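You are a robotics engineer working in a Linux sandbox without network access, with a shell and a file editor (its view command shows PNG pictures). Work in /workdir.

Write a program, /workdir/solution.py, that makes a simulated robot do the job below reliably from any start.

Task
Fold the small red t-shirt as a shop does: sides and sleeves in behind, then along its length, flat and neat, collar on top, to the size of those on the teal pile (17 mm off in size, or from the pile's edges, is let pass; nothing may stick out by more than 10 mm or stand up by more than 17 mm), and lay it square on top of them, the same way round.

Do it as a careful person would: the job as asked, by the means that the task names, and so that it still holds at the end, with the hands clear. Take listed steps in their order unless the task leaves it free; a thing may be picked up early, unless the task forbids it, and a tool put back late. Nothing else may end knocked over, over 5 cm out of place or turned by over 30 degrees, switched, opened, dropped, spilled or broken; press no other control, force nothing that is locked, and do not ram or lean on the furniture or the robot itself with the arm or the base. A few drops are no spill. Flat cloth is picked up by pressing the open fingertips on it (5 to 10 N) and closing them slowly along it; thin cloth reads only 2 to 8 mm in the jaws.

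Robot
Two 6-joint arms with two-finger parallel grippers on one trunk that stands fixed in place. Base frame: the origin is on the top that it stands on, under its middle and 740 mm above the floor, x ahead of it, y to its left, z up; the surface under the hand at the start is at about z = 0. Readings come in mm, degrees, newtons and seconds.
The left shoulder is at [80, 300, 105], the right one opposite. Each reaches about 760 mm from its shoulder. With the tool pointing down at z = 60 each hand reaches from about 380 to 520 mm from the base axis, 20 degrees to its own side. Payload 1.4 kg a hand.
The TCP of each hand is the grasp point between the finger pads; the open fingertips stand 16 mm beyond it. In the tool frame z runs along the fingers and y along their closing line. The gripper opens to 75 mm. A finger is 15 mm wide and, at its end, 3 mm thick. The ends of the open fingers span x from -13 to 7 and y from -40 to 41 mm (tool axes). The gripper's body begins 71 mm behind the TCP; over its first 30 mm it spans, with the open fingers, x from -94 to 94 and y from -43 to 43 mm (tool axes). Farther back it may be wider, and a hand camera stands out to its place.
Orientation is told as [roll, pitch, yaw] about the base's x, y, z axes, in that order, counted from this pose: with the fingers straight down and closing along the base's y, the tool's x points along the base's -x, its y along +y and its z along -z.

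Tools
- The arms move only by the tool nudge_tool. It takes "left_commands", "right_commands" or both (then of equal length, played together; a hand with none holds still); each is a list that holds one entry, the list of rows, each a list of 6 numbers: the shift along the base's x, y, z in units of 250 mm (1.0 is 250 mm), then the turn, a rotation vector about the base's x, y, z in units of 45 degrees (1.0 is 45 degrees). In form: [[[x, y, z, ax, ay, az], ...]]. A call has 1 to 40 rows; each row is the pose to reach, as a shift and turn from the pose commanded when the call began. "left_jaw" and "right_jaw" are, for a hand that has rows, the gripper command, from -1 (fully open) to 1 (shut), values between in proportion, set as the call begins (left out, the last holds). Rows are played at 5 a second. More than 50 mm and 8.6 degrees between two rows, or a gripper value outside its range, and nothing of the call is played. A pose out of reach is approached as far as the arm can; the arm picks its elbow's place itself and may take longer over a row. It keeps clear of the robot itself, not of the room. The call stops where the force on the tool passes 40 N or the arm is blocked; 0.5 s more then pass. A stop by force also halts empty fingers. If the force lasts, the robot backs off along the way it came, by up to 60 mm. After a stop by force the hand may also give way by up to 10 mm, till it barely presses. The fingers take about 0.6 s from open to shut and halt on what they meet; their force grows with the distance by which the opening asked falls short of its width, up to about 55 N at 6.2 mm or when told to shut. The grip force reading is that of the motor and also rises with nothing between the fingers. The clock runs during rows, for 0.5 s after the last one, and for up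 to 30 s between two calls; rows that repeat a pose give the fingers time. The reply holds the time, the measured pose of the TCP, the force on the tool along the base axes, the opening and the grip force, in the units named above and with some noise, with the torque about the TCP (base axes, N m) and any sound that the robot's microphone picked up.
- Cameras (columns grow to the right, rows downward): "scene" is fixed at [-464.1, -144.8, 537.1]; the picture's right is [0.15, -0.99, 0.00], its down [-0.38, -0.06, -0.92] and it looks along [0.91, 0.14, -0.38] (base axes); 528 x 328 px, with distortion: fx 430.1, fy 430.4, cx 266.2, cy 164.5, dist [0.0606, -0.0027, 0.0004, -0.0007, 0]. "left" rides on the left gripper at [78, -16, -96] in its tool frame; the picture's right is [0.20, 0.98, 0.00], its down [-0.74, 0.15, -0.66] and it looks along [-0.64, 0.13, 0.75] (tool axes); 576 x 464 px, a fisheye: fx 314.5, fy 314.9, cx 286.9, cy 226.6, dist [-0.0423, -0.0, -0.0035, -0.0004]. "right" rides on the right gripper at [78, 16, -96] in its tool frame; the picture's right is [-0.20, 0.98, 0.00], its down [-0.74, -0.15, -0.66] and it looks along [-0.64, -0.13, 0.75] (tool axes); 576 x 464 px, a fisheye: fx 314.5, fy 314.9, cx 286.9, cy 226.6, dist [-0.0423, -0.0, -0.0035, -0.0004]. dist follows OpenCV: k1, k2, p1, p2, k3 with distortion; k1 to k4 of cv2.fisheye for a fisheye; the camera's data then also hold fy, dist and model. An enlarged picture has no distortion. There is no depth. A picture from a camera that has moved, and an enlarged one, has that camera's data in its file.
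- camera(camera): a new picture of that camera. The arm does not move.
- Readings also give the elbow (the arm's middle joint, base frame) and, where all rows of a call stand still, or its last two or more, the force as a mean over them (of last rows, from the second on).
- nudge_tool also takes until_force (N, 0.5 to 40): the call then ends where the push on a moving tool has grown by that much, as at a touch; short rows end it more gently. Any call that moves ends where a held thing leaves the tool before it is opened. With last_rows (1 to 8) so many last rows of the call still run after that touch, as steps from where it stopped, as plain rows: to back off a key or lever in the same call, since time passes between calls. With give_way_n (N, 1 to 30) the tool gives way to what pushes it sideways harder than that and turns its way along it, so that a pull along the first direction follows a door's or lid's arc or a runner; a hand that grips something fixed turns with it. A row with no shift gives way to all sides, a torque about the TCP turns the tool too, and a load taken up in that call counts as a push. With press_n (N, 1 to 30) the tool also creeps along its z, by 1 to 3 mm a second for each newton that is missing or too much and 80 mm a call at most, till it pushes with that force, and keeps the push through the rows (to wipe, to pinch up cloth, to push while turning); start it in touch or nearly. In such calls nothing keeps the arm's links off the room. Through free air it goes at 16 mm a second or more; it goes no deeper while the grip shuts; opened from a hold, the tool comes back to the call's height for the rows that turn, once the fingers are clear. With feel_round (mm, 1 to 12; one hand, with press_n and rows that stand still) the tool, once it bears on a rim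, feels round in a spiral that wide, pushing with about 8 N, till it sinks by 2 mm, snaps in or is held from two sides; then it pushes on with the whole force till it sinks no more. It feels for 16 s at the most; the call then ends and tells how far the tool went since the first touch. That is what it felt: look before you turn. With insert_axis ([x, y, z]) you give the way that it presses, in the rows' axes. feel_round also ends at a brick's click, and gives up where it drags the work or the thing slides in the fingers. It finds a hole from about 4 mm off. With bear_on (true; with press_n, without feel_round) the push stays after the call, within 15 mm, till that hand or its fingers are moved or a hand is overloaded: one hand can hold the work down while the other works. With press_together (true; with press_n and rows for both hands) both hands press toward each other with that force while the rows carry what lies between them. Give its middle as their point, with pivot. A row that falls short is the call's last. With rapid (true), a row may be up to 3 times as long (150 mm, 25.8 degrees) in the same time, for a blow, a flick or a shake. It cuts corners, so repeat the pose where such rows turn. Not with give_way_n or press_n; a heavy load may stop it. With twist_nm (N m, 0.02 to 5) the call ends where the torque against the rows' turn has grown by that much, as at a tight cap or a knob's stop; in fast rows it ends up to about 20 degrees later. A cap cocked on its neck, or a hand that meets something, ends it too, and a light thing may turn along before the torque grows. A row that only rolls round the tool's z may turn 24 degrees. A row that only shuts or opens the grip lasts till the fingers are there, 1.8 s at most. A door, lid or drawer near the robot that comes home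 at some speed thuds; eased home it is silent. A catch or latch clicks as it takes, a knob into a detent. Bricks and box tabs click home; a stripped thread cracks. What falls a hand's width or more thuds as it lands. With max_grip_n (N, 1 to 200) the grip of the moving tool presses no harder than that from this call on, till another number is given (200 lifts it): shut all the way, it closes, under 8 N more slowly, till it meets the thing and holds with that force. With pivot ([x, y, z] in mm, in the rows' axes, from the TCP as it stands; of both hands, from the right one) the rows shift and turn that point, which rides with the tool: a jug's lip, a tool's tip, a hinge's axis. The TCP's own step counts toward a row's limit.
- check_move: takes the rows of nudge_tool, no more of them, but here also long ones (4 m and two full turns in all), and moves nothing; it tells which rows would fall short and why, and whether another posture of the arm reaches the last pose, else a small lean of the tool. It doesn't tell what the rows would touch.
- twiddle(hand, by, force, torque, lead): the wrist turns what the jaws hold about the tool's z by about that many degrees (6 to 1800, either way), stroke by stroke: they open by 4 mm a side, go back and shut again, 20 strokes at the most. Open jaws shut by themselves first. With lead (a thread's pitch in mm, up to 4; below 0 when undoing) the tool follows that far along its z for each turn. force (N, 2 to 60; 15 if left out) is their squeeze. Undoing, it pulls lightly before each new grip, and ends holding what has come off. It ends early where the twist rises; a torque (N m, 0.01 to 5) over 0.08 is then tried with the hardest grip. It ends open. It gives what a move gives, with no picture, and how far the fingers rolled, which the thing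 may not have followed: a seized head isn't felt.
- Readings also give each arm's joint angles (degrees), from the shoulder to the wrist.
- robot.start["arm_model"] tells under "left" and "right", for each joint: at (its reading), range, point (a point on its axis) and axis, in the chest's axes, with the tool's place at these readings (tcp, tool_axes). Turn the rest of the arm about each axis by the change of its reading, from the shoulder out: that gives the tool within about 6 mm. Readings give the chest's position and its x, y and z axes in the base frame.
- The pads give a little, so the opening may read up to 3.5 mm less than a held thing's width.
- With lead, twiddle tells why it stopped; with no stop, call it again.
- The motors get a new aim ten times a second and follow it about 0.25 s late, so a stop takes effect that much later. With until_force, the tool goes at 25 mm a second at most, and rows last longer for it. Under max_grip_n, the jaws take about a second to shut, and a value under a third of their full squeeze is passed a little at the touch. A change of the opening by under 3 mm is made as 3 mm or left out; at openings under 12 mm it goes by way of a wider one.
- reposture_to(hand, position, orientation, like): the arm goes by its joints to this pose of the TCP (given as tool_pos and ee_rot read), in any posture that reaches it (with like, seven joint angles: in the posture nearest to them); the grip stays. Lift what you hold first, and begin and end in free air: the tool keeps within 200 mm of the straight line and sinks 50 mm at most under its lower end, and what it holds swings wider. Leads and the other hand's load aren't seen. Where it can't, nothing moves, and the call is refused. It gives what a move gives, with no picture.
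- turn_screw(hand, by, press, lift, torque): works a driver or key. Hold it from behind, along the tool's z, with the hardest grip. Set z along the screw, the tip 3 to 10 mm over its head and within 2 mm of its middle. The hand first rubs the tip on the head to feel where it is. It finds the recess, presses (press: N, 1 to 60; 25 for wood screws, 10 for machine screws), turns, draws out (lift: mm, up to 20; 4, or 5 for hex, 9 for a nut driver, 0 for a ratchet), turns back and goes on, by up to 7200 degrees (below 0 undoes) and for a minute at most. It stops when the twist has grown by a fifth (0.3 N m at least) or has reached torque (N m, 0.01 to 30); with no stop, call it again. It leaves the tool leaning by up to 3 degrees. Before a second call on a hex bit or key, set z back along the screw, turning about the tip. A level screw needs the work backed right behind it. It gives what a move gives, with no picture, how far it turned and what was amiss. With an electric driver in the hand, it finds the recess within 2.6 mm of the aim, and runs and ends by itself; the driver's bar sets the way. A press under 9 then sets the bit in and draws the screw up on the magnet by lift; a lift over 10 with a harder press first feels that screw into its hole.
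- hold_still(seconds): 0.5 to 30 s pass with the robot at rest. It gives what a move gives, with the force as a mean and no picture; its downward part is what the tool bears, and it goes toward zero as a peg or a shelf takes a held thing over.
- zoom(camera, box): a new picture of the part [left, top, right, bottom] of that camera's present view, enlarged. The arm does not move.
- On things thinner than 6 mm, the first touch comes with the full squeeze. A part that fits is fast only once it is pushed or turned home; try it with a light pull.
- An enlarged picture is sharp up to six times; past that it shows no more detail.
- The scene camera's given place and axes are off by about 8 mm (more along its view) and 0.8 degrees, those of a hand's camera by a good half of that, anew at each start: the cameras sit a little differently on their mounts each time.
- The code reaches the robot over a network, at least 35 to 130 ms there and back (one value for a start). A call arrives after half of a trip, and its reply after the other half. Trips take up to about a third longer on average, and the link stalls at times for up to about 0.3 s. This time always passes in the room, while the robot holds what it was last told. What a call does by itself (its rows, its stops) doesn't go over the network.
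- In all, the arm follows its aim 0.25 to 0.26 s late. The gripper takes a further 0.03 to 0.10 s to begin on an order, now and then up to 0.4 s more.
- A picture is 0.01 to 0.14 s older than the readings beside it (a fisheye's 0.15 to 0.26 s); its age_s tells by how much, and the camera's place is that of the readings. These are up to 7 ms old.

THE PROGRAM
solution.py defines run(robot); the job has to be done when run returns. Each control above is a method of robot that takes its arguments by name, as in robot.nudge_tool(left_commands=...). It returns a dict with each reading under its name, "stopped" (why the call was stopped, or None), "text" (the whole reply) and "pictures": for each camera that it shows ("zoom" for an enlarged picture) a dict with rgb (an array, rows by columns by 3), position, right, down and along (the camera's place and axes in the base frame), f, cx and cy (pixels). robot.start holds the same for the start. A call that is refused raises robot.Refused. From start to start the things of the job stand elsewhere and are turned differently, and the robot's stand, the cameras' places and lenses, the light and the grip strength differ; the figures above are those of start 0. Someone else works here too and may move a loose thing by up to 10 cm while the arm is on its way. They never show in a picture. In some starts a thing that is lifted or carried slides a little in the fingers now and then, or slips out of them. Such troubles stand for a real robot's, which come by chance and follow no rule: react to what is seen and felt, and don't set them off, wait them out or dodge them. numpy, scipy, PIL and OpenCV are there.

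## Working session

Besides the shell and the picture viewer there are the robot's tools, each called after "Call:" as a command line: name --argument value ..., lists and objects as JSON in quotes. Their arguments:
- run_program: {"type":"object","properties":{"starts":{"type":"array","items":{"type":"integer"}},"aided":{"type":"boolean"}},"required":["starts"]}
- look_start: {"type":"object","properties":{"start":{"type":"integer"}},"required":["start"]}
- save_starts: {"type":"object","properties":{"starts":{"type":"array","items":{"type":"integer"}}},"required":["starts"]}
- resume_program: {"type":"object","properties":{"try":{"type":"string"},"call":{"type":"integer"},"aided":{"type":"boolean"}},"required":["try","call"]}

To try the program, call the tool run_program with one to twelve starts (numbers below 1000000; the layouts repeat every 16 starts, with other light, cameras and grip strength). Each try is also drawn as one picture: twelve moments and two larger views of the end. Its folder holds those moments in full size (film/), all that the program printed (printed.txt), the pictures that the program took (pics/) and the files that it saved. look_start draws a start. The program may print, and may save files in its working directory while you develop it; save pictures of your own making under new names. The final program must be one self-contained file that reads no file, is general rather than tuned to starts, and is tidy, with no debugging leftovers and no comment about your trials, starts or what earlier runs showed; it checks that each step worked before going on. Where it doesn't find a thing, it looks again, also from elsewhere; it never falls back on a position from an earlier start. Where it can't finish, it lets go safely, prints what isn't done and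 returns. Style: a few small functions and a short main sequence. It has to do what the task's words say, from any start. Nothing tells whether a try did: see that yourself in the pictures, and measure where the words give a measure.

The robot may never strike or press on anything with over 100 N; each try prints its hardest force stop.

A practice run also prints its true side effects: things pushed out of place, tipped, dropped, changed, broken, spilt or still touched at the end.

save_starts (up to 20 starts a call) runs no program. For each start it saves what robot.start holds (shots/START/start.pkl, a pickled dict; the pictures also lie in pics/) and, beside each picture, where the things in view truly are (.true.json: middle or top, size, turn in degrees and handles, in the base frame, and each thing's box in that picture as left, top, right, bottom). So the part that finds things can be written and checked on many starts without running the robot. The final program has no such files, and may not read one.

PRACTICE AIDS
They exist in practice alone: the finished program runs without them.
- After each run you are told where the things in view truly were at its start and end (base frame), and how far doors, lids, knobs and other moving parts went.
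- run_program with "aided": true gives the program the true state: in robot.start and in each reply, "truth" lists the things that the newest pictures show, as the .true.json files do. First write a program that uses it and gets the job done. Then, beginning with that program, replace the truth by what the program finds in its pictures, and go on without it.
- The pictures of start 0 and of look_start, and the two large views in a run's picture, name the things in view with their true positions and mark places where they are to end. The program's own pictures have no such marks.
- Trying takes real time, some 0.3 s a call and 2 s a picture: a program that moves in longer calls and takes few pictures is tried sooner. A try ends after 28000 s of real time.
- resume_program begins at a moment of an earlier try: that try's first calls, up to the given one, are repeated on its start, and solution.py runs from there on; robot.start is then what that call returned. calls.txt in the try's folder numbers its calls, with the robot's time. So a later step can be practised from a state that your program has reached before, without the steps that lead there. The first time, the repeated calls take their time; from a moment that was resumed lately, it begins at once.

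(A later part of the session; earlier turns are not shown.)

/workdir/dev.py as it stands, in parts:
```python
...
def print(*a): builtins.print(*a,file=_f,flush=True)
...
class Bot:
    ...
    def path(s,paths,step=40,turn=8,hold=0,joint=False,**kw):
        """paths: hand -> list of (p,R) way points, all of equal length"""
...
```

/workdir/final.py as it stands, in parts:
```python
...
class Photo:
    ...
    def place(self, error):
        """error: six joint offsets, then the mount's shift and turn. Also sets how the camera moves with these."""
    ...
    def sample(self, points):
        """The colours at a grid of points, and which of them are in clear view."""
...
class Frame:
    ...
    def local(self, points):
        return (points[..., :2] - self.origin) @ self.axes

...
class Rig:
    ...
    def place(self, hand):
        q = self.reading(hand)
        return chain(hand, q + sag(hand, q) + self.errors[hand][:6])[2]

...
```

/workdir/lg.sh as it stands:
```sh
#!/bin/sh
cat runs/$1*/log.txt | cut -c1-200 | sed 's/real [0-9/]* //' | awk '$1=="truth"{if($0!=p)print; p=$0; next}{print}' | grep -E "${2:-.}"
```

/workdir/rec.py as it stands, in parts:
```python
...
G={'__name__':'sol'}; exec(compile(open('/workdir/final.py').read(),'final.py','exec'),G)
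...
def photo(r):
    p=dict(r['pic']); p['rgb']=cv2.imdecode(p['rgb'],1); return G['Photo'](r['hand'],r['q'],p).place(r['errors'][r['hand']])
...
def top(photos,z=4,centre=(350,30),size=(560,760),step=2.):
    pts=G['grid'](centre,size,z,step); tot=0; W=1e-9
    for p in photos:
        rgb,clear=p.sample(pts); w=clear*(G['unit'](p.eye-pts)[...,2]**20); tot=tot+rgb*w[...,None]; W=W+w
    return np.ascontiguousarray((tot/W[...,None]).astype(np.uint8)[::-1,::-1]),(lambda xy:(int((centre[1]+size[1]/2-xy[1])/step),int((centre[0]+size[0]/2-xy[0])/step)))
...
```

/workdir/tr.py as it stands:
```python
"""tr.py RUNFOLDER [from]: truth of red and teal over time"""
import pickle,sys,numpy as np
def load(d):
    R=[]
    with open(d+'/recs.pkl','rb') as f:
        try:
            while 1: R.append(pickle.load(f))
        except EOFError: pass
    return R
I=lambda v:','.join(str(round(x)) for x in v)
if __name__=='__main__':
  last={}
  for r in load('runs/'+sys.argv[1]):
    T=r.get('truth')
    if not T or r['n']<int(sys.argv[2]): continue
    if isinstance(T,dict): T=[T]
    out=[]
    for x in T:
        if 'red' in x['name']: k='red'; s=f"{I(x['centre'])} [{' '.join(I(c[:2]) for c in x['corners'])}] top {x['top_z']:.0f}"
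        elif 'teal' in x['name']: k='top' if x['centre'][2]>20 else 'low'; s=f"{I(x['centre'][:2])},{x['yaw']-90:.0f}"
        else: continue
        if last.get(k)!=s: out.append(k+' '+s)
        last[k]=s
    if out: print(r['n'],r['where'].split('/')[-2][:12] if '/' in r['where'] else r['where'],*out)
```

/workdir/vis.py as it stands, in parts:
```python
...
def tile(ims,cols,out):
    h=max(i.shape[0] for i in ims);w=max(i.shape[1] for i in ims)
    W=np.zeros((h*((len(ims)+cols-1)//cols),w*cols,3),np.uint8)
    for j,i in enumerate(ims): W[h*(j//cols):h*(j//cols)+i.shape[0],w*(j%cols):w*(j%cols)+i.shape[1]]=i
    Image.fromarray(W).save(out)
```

View /workdir/v/a.png

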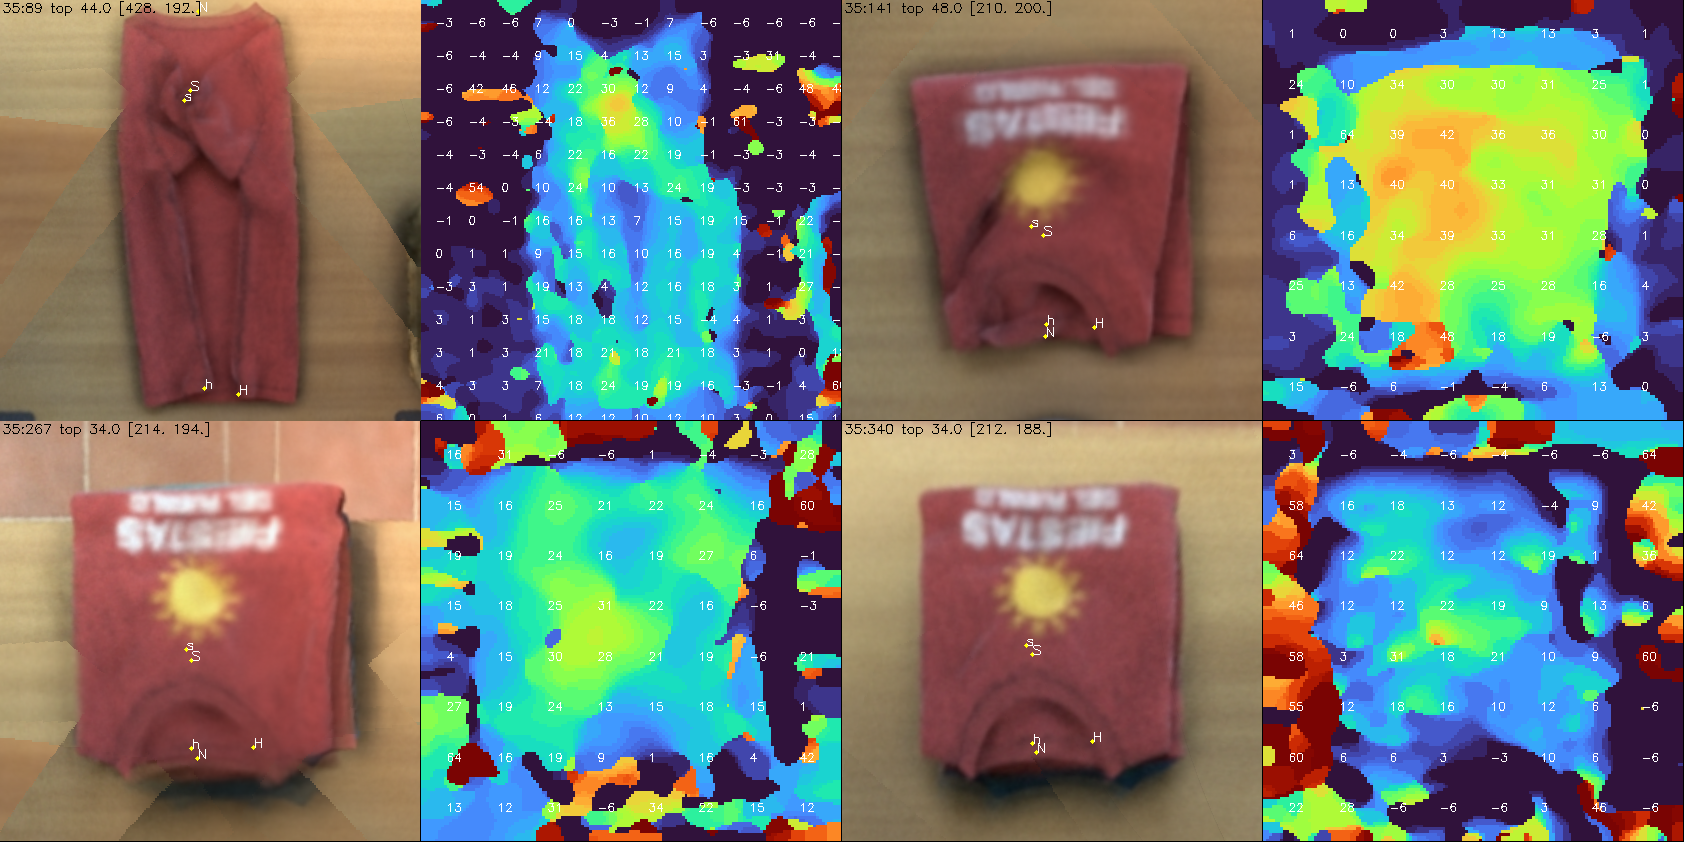

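```bash
cd /workdir && grep 'fold_across' runs/036_start35/log.txt | grep -v 'overview' | sed 's/real [0-9/]* //; s/insist\/fold_across\///' | cut -c1-150; for d in runs/032_start*; do if grep -q fold_across $d/log.txt; then echo $d; grep 'fold_across/sweep' $d/log.txt | sed 's/real [0-9/]* //; s/insist\/fold_across\///' | sed -n '$p' | cut -c1-150; grep PACK $d/log.txt | cut -c1-80;  python3 tr.py $(basename $d) 0 | grep -B2 -A1 fold_across | grep -o '^.*top [0-9]*$' | sed -n '1,2p;$p' | cut -c1-120; fi; done 2>&1 | head -70
```

```text
#118 t=505 pinch_end/pinch/pinch n=26 | l 514,89,73 3,-29,-92 F-11,2,-3 w39.8 g0 | r 522,-55,78 -5,-27,98 F-2,-1,-1 w39.7 g0 
#119 t=506 pinch_end/pinch/pinch n=2 | l 515,91,31 -4,-26,-89 F4,-2,0 w39.8 g0 | r 521,-64,33 -2,-25,97 F5,2,1 w39.7 g0 
#120 t=507 pinch_end/pinch/pinch/press n=4 | l 515,88,18 -4,-26,-89 F2,-1,0 w39.8 g0 | r 522,-61,21 -2,-25,97 F0,0,1 w39.7 g0 
#121 t=509 pinch_end/pinch/pinch/press n=4 | l 515,85,15 -4,-26,-89 F6,0,3 w39.8 g0 | r 521,-58,16 -2,-25,96 F2,-1,5 w39.8 g0 
#122 t=510 pinch_end/pinch/pinch/press n=4 | l 515,83,14 -4,-26,-89 F6,0,9 w39.8 g0 | r 522,-58,16 -2,-25,96 F3,0,7 w39.8 g0 
#123 t=513 pinch_end/pinch/pinch n=1 | l 513,77,15 -4,-27,-89 F-1,1,7 w3.2 g51 | r 522,-51,15 -3,-26,96 F1,-1,8 w2.4 g52 
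#126 t=515 sweep n=6 | l 470,84,110 7,-25,-92 F-1,0,-1 w3.2 g51 | r 475,-60,110 -6,-22,96 F6,3,2 w2.4 g51 
#128 t=516 sweep n=3 | l 401,82,125 13,-25,-93 F4,-2,3 w3.2 g52 | r 411,-65,127 -13,-23,97 F4,2,2 w2.4 g50 
#130 t=518 sweep n=5 | l 294,77,113 13,-25,-93 F2,-2,2 w3.2 g51 | r 301,-69,109 -14,-23,97 F4,2,2 w2.4 g51 
#132 t=520 sweep n=4 | l 193,71,95 11,-26,-92 F2,-2,-2 w3.2 g50 | r 202,-76,96 -12,-24,97 F0,0,-1 w2.4 g51 
#134 t=521 sweep n=3 | l 131,67,58 4,-26,-91 F2,-3,2 w3.2 g51 | r 143,-79,58 -6,-25,96 F0,1,1 w2.4 g51 
#135 t=522 sweep n=1 | l 130,66,48 4,-26,-90 F0,0,0 w3.2 g51 | r 136,-78,47 -6,-25,96 F2,0,0 w2.4 g51 
#138 t=524 let_go/let_go n=1 | l 129,67,48 4,-26,-91 F0,0,1 w28.2 g0 | r 135,-79,46 -5,-25,96 F0,0,0 w28.5 g0 
#139 t=525 let_go/let_go n=6 | l 217,161,164 4,-24,-90 F-4,1,-3 w28.2 g0 | r 215,-159,167 -4,-22,95 F-3,0,-3 w28.5 g0 
runs/032_start51
#281 t=481 sweep n=1 | l 92,77,47 4,-27,-94 F2,-2,3 w4.0 g51 | r 91,-77,47 -5,-26,92 F0,-1,0 w2.2 g51 
   PACK 282,-1 420,194 height 10,18,28,40,60
   PACK 158,2 236,208 height 24,34,42,48,50
   PACK 158,2 236,208 height 21,30,34,39,42
262 pinch_end red 293,-3,8 [73,-86 474,-88 487,83 79,79] top 37
270 pinch_end red 305,-4,8 [86,78 81,-88 470,-88 498,54] top 37
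287 close_look red 175,3,14 [55,77 68,-77 267,-102 269,106] top 43
runs/032_start53
#359 t=612 sweep n=1 | l 92,74,48 2,-28,-90 F1,-1,2 w3.9 g50 | r 92,-74,44 -4,-26,94 F0,3,2 w2.2 g50 
   PACK 284,14 428,200 height 10,16,26,30,60
   PACK 157,8 238,208 height 16,30,36,42,44
   PACK 157,7 238,210 height 18,28,34,36,38
340 pinch_end red 297,10,8 [76,81 80,-77 514,-37 483,107] top 38
348 pinch_end red 309,5,7 [83,78 95,-97 504,-44 471,101] top 33
365 close_look red 181,4,13 [58,84 66,-87 277,-95 278,102] top 39
runs/032_start55
#300 t=487 sweep n=1 | l 91,73,47 0,-28,-91 F0,-1,1 w3.4 g20 | r 92,-73,48 -2,-27,93 F0,2,2 w3.5 g60 
   PACK 287,6 426,196 height 4,10,21,30,51
   PACK 164,-2 224,204 height 20,28,40,46,60
   PACK 163,-2 226,200 height 16,24,30,33,70
272 close_look red 307,3,9 [82,76 85,-76 498,-72 515,70] top 46
289 pinch_end red 320,3,8 [92,75 97,-84 484,-69 495,78] top 45
306 close_look red 182,-2,16 [63,-66 268,-105 275,92 70,73] top 47
```

```bash
cd /workdir && python3 - <<'EOF'
from tr import *
import cv2,vis
R=load('runs/036_start35'); ims=[]
for r in R:
    if 250<=r['n']<=264:
        if 'scene' in r:
            im=cv2.imdecode(r['scene'],1)[150:290,180:400]; im=cv2.resize(im,(576,464))
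        elif 'close' in r: im=cv2.imdecode(r['close'],1)
        else: continue
        cv2.putText(im,str(r['n']),(5,20),0,.7,(255,255,0)); ims.append(cv2.resize(im,(432,348)))
print(len(ims)); vis.tile(ims,3,'v/a.png')
EOF
```

```text
8
```

View /workdir/v/a.png

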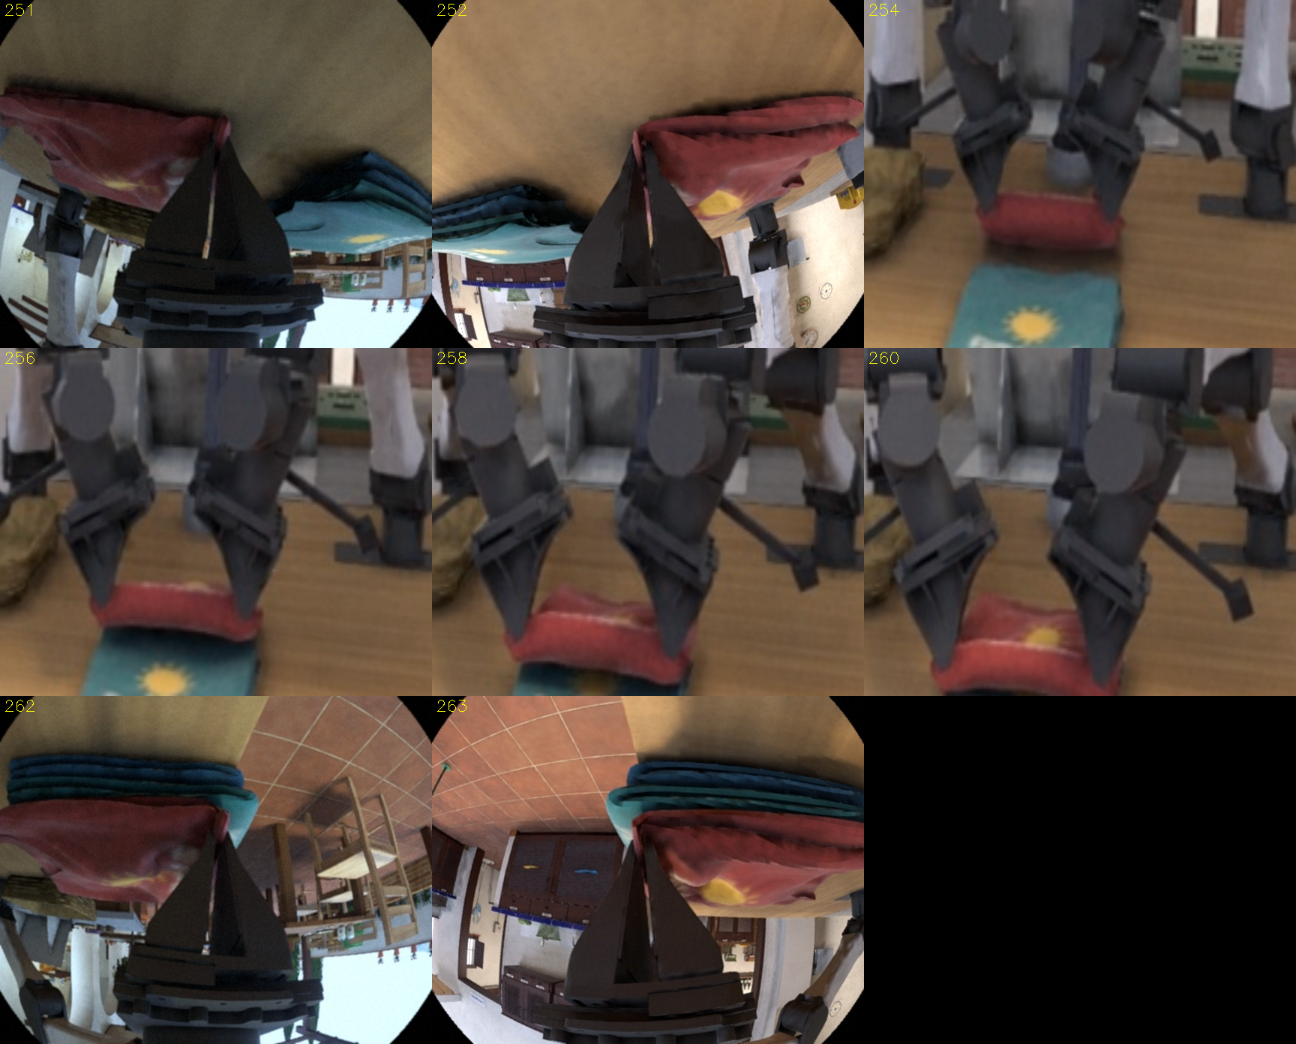

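```bash
cd /workdir && sed -n 1,95p src/b_see.py; cat hmap.py | head -30; cat rec.py | head -30
```

```text
# ---------------------------------------------------------------- pictures

GRIPPER = np.array([(-97, -87), (-267, 73), (-227, 173), (-187, 240), (183, 240), (218, 153), (208, 78), (91, -55),
                    (63, -32), (43, 123), (-17, 123), (-37, 153), (-107, 148), (-82, 23), (-67, -72)]) / 314.5


class Photo:
    """A hand camera's picture; place() sets where the camera truly was."""

    def __init__(self, hand, q, picture):
        self.hand, self.q, self.sag, self.rgb = hand, q, sag(hand, q), picture["rgb"]
        self.focal = np.array([picture["f"], picture["fy"]])
        self.centre = np.array([picture["cx"], picture["cy"]])
        self.lens = np.r_[picture["dist"][::-1], 1]
        p, R = chain(hand, q)[2:]
        self.mount = R.T @ (picture["position"] - p), R.T @ np.c_[picture["right"], picture["down"], picture["along"]]
        self.clear = np.zeros(self.rgb.shape[:2], np.uint8)
        cv2.circle(self.clear, self.centre.astype(int), int(0.98 * self.focal[0]), 1, -1)
        cv2.fillPoly(self.clear, [(GRIPPER * [SIDE[hand], 1] * self.focal + self.centre).astype(np.int32)], 0)

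    def place(self, error):
        """error: six joint offsets, then the mount's shift and turn. Also sets how the camera moves with these."""
        axes, points, p, R = chain(self.hand, self.q + self.sag + error[:6])
        self.eye = p + R @ (self.mount[0] + error[6:9])
        self.axes = R @ self.mount[1] @ Rotation.from_rotvec(error[9:], degrees=True).as_matrix()
        self.slope = np.block([[np.radians(axes.T), 0 * R, np.radians(self.axes)],
                               [np.radians(np.cross(axes, self.eye - points).T), R, 0 * R]])
        return self

    def rays(self, pixels):
        xy = (pixels - self.centre) / self.focal
        angle = bent = np.linalg.norm(xy, axis=1) + 1e-9
        for _ in range(6):
            angle = bent / np.polyval(self.lens, angle ** 2)
        return np.c_[xy * (np.sin(angle) / bent)[:, None], np.cos(angle)]

    def sample(self, points):
        """The colours at a grid of points, and which of them are in clear view."""
        local = (points - self.eye) @ self.axes
        off = np.hypot(local[..., 0], local[..., 1]) + 1e-9
        angle = np.minimum(np.arctan2(off, local[..., 2]), 1.3)
        scale = angle * np.polyval(self.lens, angle ** 2) / off
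        pixels = (local[..., :2] * scale[..., None] * self.focal + self.centre).astype(np.float32)
        return (cv2.remap(self.rgb, pixels, None, cv2.INTER_LINEAR).astype(np.float32),
                cv2.remap(self.clear, pixels, None, cv2.INTER_NEAREST) > 0)


def grid(centre, size, z, step=2.0):
    """Points on a level plane; rows run along x and columns along y."""
    x, y = (np.arange(c - s / 2, c + s / 2, step) for c, s in zip(centre, size))
    return np.stack(np.meshgrid(x, y, [z], indexing="ij"), -1)[:, :, 0]


def tint(rgb):
    """Hue in degrees from red, and saturation."""
    r, g, b = np.moveaxis(cv2.GaussianBlur(rgb, (0, 0), 0.6), -1, 0)
    top = np.maximum(np.maximum(r, g), b)
    return np.degrees(np.arctan2(1.732 * (g - b), 2 * r - g - b)), 1 - np.minimum(np.minimum(r, g), b) / (top + 1e-3)


def is_red(rgb):
    hue, saturation = tint(rgb)
    return (hue > -25) & (hue < np.where(rgb[..., 0] > 245, 20, 12)) & (saturation > 0.28)


def is_teal(rgb):
    hue, saturation = tint(rgb)
    return (np.abs(hue) > 120) & (saturation > 0.2) & (rgb[..., 1] > 0.8 * rgb[..., 2])


def vote(photos, points, test):
    """Where the pictures that see a point clearly agree that it passes the test, and where any of them sees it."""
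    yes, seen = np.zeros(points.shape[:2]), np.zeros(points.shape[:2])
    for photo in photos:
        rgb, clear = photo.sample(points)
        weight = clear * (unit(photo.eye - points)[..., 2] ** 6)
        yes += weight * test(rgb)
        seen += weight
    return yes > 0.5 * seen, seen > 0.02


def patch(mask):
    """The largest patch of a mask with its holes filled."""
    mask = cv2.morphologyEx(mask.astype(np.uint8), cv2.MORPH_OPEN, np.ones((3, 3)))
    outlines = cv2.findContours(cv2.morphologyEx(mask, cv2.MORPH_CLOSE, np.ones((3, 3))), cv2.RETR_EXTERNAL, cv2.CHAIN_APPROX_NONE)[0]
    filled = np.zeros_like(mask)
    if outlines:
        cv2.drawContours(filled, [max(outlines, key=cv2.contourArea)], -1, 1, -1)
    return filled > 0


# ---------------------------------------------------------------- calibration

from rec import *
def hmap(P,centre,size,z0=0,z1=70,step=2.,win=4):
    zs=np.arange(z0,z1,1.5); C=[]
    for z in zs:
        pts=G['grid'](centre,size,z,step); F=[]
        for p in P:
            rgb,cl=p.sample(pts); g=np.log(rgb.sum(-1)+20); g=cv2.GaussianBlur(g,(0,0),.5)-cv2.GaussianBlur(g,(0,0),2.5)
            g=g/np.sqrt(cv2.GaussianBlur(g*g,(0,0),2)+2e-5); F.append(g*cl)
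        s=sum(F[i]*F[j] for i in range(len(F)) for j in range(i))
        C.append(cv2.GaussianBlur(s,(0,0),win))
    C=np.array(C); return zs[C.argmax(0)][::-1,::-1],C.max(0)[::-1,::-1]
def show(P,centre,size,z0,sz):
    H,c=hmap(P,centre,size,z0-6,z0+66); H=H-z0
    im=cv2.applyColorMap(np.clip(H*4.2,0,255).astype(np.uint8),cv2.COLORMAP_TURBO)[...,::-1]; im=cv2.resize(im,(sz,sz),interpolation=0)
    for r in range(12,H.shape[0],18):
        for q in range(12,H.shape[1],18): cv2.putText(im,str(int(H[r,q])),(int(q*sz/H.shape[1])-8,int(r*sz/H.shape[0])+4),0,.38,(255,255,255))
    return im
if __name__=='__main__':
    ims=[]
    for s,n,c,w in ((21,131,(340,10),480),(21,152,(440,10),320)):
        R=[r for r in load(f'runs/017_start{s}') if 'pic' in r and r['n'] in (n,n+1)]; P=[photo(r) for r in R]
        ims+=[top(P,15,c,(w,w),w/450)[0],show(P,c,(w,w),0,450)]
    vis.tile(ims,4,'v/a.png')
import pickle,cv2,numpy as np,sys,os,glob
sys.path.insert(0,'/workdir')
import vis
G={'__name__':'sol'}; exec(compile(open('/workdir/final.py').read(),'final.py','exec'),G)
def load(d):
    out=[]
    with open(d+'/recs.pkl','rb') as f:
        while True:
            try: out.append(pickle.load(f))
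            except EOFError: return out
def photo(r):
    p=dict(r['pic']); p['rgb']=cv2.imdecode(p['rgb'],1); return G['Photo'](r['hand'],r['q'],p).place(r['errors'][r['hand']])
def scene(r): return cv2.imdecode(r['scene'],1)
def top(photos,z=4,centre=(350,30),size=(560,760),step=2.):
    pts=G['grid'](centre,size,z,step); tot=0; W=1e-9
    for p in photos:
        rgb,clear=p.sample(pts); w=clear*(G['unit'](p.eye-pts)[...,2]**20); tot=tot+rgb*w[...,None]; W=W+w
    return np.ascontiguousarray((tot/W[...,None]).astype(np.uint8)[::-1,::-1]),(lambda xy:(int((centre[1]+size[1]/2-xy[1])/step),int((centre[0]+size[0]/2-xy[0])/step)))
def marks(im,px,t):
    if isinstance(t,list): t=next((x for x in t if 'red' in x['name']),None)
    if not t: return im
    for c,n in zip(t['own_corners']+[t['neck']],'HhSsN'):
        cv2.circle(im,px(c),2,(255,255,0),-1); cv2.putText(im,n,px(c),0,.45,(255,255,255))
    return im
```

```bash
cd /workdir && cat > /tmp/t.py <<'EOF'
import sys; sys.path.insert(0,'/workdir')
from rec import *
from scipy.spatial.transform import Rotation as Ro
R=load('runs/036_start35'); ims=[]
pile=G['Frame']((460,25),2)
for n,h,pl,rot in ((262,'left',(554,115,71),(9,-28,-94)),(263,'right',(562,-56,72),(-15,-27,100))):
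    ref=[r for r in R if 'pic' in r and r['hand']==h][-1]; P=photo(ref); E=ref['errors'][h]
    Rm=Ro.from_euler('xyz',rot,degrees=True).as_matrix()@G['DOWN']; p=np.array(pl,float); p0=p.copy()
    for _ in range(9):
        q=G['inverse'](h,p0,Rm); p0+=p-G['chain'](h,q+G['sag'](h,q)+E[:6])[2]
    P.q=q; P.sag=G['sag'](h,q); P.place(E); P.rgb=cv2.imdecode([r for r in R if r['n']==n and 'close' in r][0]['close'],1)
    print(h,P.eye.round())
    for z in (40,32):
        pts=G['grid'](pile(114,0),(160,260),z); rgb,cl=P.sample(pts); t=G['is_teal'](rgb)
        im=rgb.astype(np.uint8); im2=im.copy(); im2[t]=(255,255,0)
        ims+=[cv2.resize(np.vstack([im2[::-1,::-1],im[::-1,::-1]]),None,fx=3,fy=3,interpolation=0)]
        u,v=pile.local(pts[t]).T
        print(z,[round(u[abs(v-a)<5].max(initial=0)) for a in range(100,-101,-20)])
vis.tile(ims,4,'v/a.png')
EOF
python3 /tmp/t.py
```

```text
left [524. 230. 122.]
40 [117, 121, 122, 124, 0, 0, 0, 0, 0, 0, 0]
32 [115, 125, 126, 129, 129, 0, 0, 0, 0, 0, 0]
right [ 539. -168.  111.]
40 [0, 0, 186, 0, 0, 0, 0, 0, 122, 121, 117]
32 [0, 195, 0, 0, 0, 0, 0, 0, 128, 125, 107]
```

View /workdir/v/a.png

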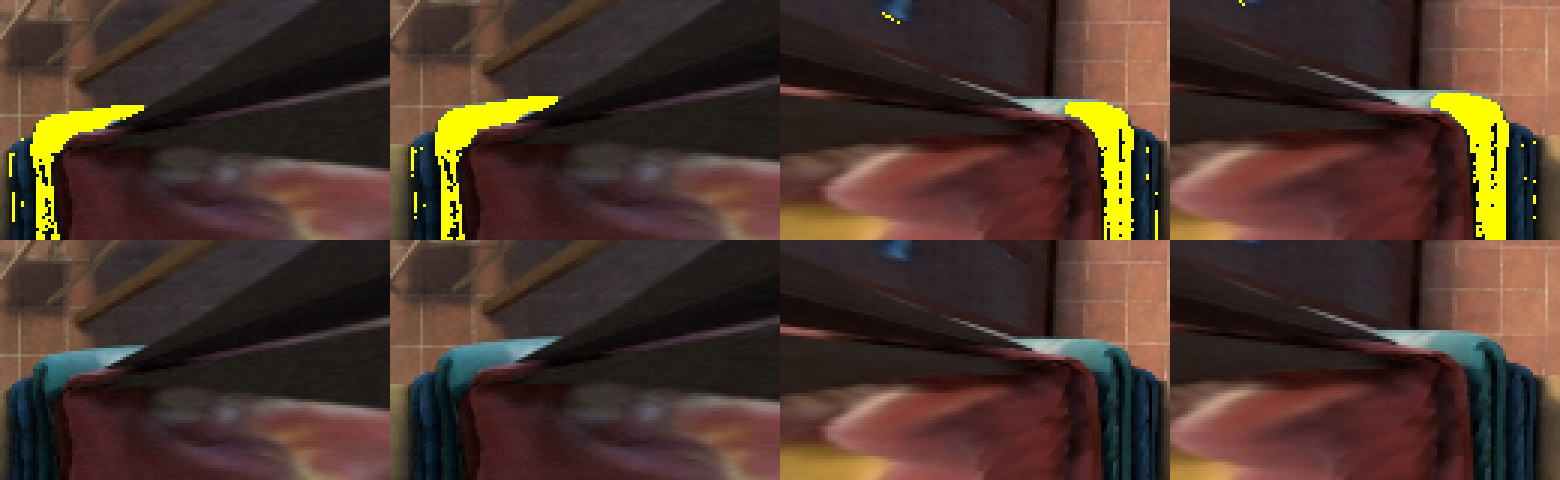

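```bash
cd /workdir && cat > /tmp/t.py <<'EOF'
import sys; sys.path.insert(0,'/workdir')
from rec import *
G['note']=lambda *a:None; G['I']=lambda v:''
ims=[]
for d in sorted(glob.glob('runs/035_*')):
    R=[r for r in load(d) if 'pic' in r and 'search' in r['where']]
    gs=[R[i:i+3] for i in range(0,len(R)-2)]
    best=None
    for g in gs:
        if g[2]['n']-g[0]['n']!=4 or g[0]['hand']!='left': continue
        t=[x for r in g for x in r['truth'] or [] if 'teal' in x['name'] and x['centre'][2]>20]
        if t and abs(t[-1]['centre'][1])<130: best=g,t[-1]
    if not best: continue
    g,t=best; P=[photo(r) for r in g]; f=G['find_pile'](P)
    b=[(r,x) for r in load(d) if 'pic' in r and 'move_basket' in r['where'] for x in r['truth'] or [] if 'basket' in x['name']]
    B=G['find_basket']([photo(r) for r in [r for r in load(d) if 'pic' in r and 'move_basket' in r['where']][:3]])
    print(d[-6:],'pile',(f.origin-t['centre'][:2]).round(),round(f.angle-t['yaw']+90,1),'at',t['centre'][:2],'basket',(B.origin-b[0][1]['centre'][:2]).round(),'at',b[0][1]['centre'][:2])
    if len(ims)<4:
        im,px=top(P,32,t['centre'][:2],(300,300),.75); F=G['Frame'](t['centre'][:2],t['yaw']-90)
        cv2.polylines(im,[np.array([px(F(a*114.5,b*94.5)) for a,b in((1,1),(1,-1),(-1,-1),(-1,1))])],True,(255,255,0)); ims.append(im)
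vis.tile(ims,4,'v/a.png')
EOF
python3 /tmp/t.py
```

```text
art100 pile [-9.  7.] 2.1 at [464.0, -1.0] basket [-5.  3.] at [307.0, -179.0]
art102 pile [ 2. 15.] 3.0 at [461.0, -5.0] basket [ 9. 13.] at [339.0, -111.0]
art103 pile [-10.  10.] 2.0 at [461.0, -2.0] basket [-5.  2.] at [341.0, -106.0]
art104 pile [ 5. 18.] 2.6 at [420.0, 127.0] basket [17. 20.] at [317.0, -182.0]
art105 pile [-12.   5.] 0.0 at [459.0, 1.0] basket [-3.  4.] at [391.0, -168.0]
art108 pile [-10.  21.] 2.0 at [459.0, -12.0] basket [ 2. 13.] at [350.0, -107.0]
art109 pile [10. 16.] 2.0 at [450.0, -11.0] basket [22. 15.] at [346.0, -239.0]
art110 pile [-24.  12.] 1.0 at [462.0, -3.0] basket [-21.   0.] at [311.0, -126.0]
art111 pile [-16.   7.] 2.0 at [468.0, -1.0] basket [-7.  9.] at [393.0, -193.0]
tart96 pile [-6.  8.] 1.8 at [457.0, -2.0] basket [-1. 10.] at [285.0, -160.0]
tart97 pile [-19.  -3.] -1.9 at [469.0, 13.0] basket [-17.  -3.] at [279.0, -267.0]
tart99 pile [-7.  4.] 0.0 at [453.0, 6.0] basket [-2.  5.] at [306.0, -211.0]
```

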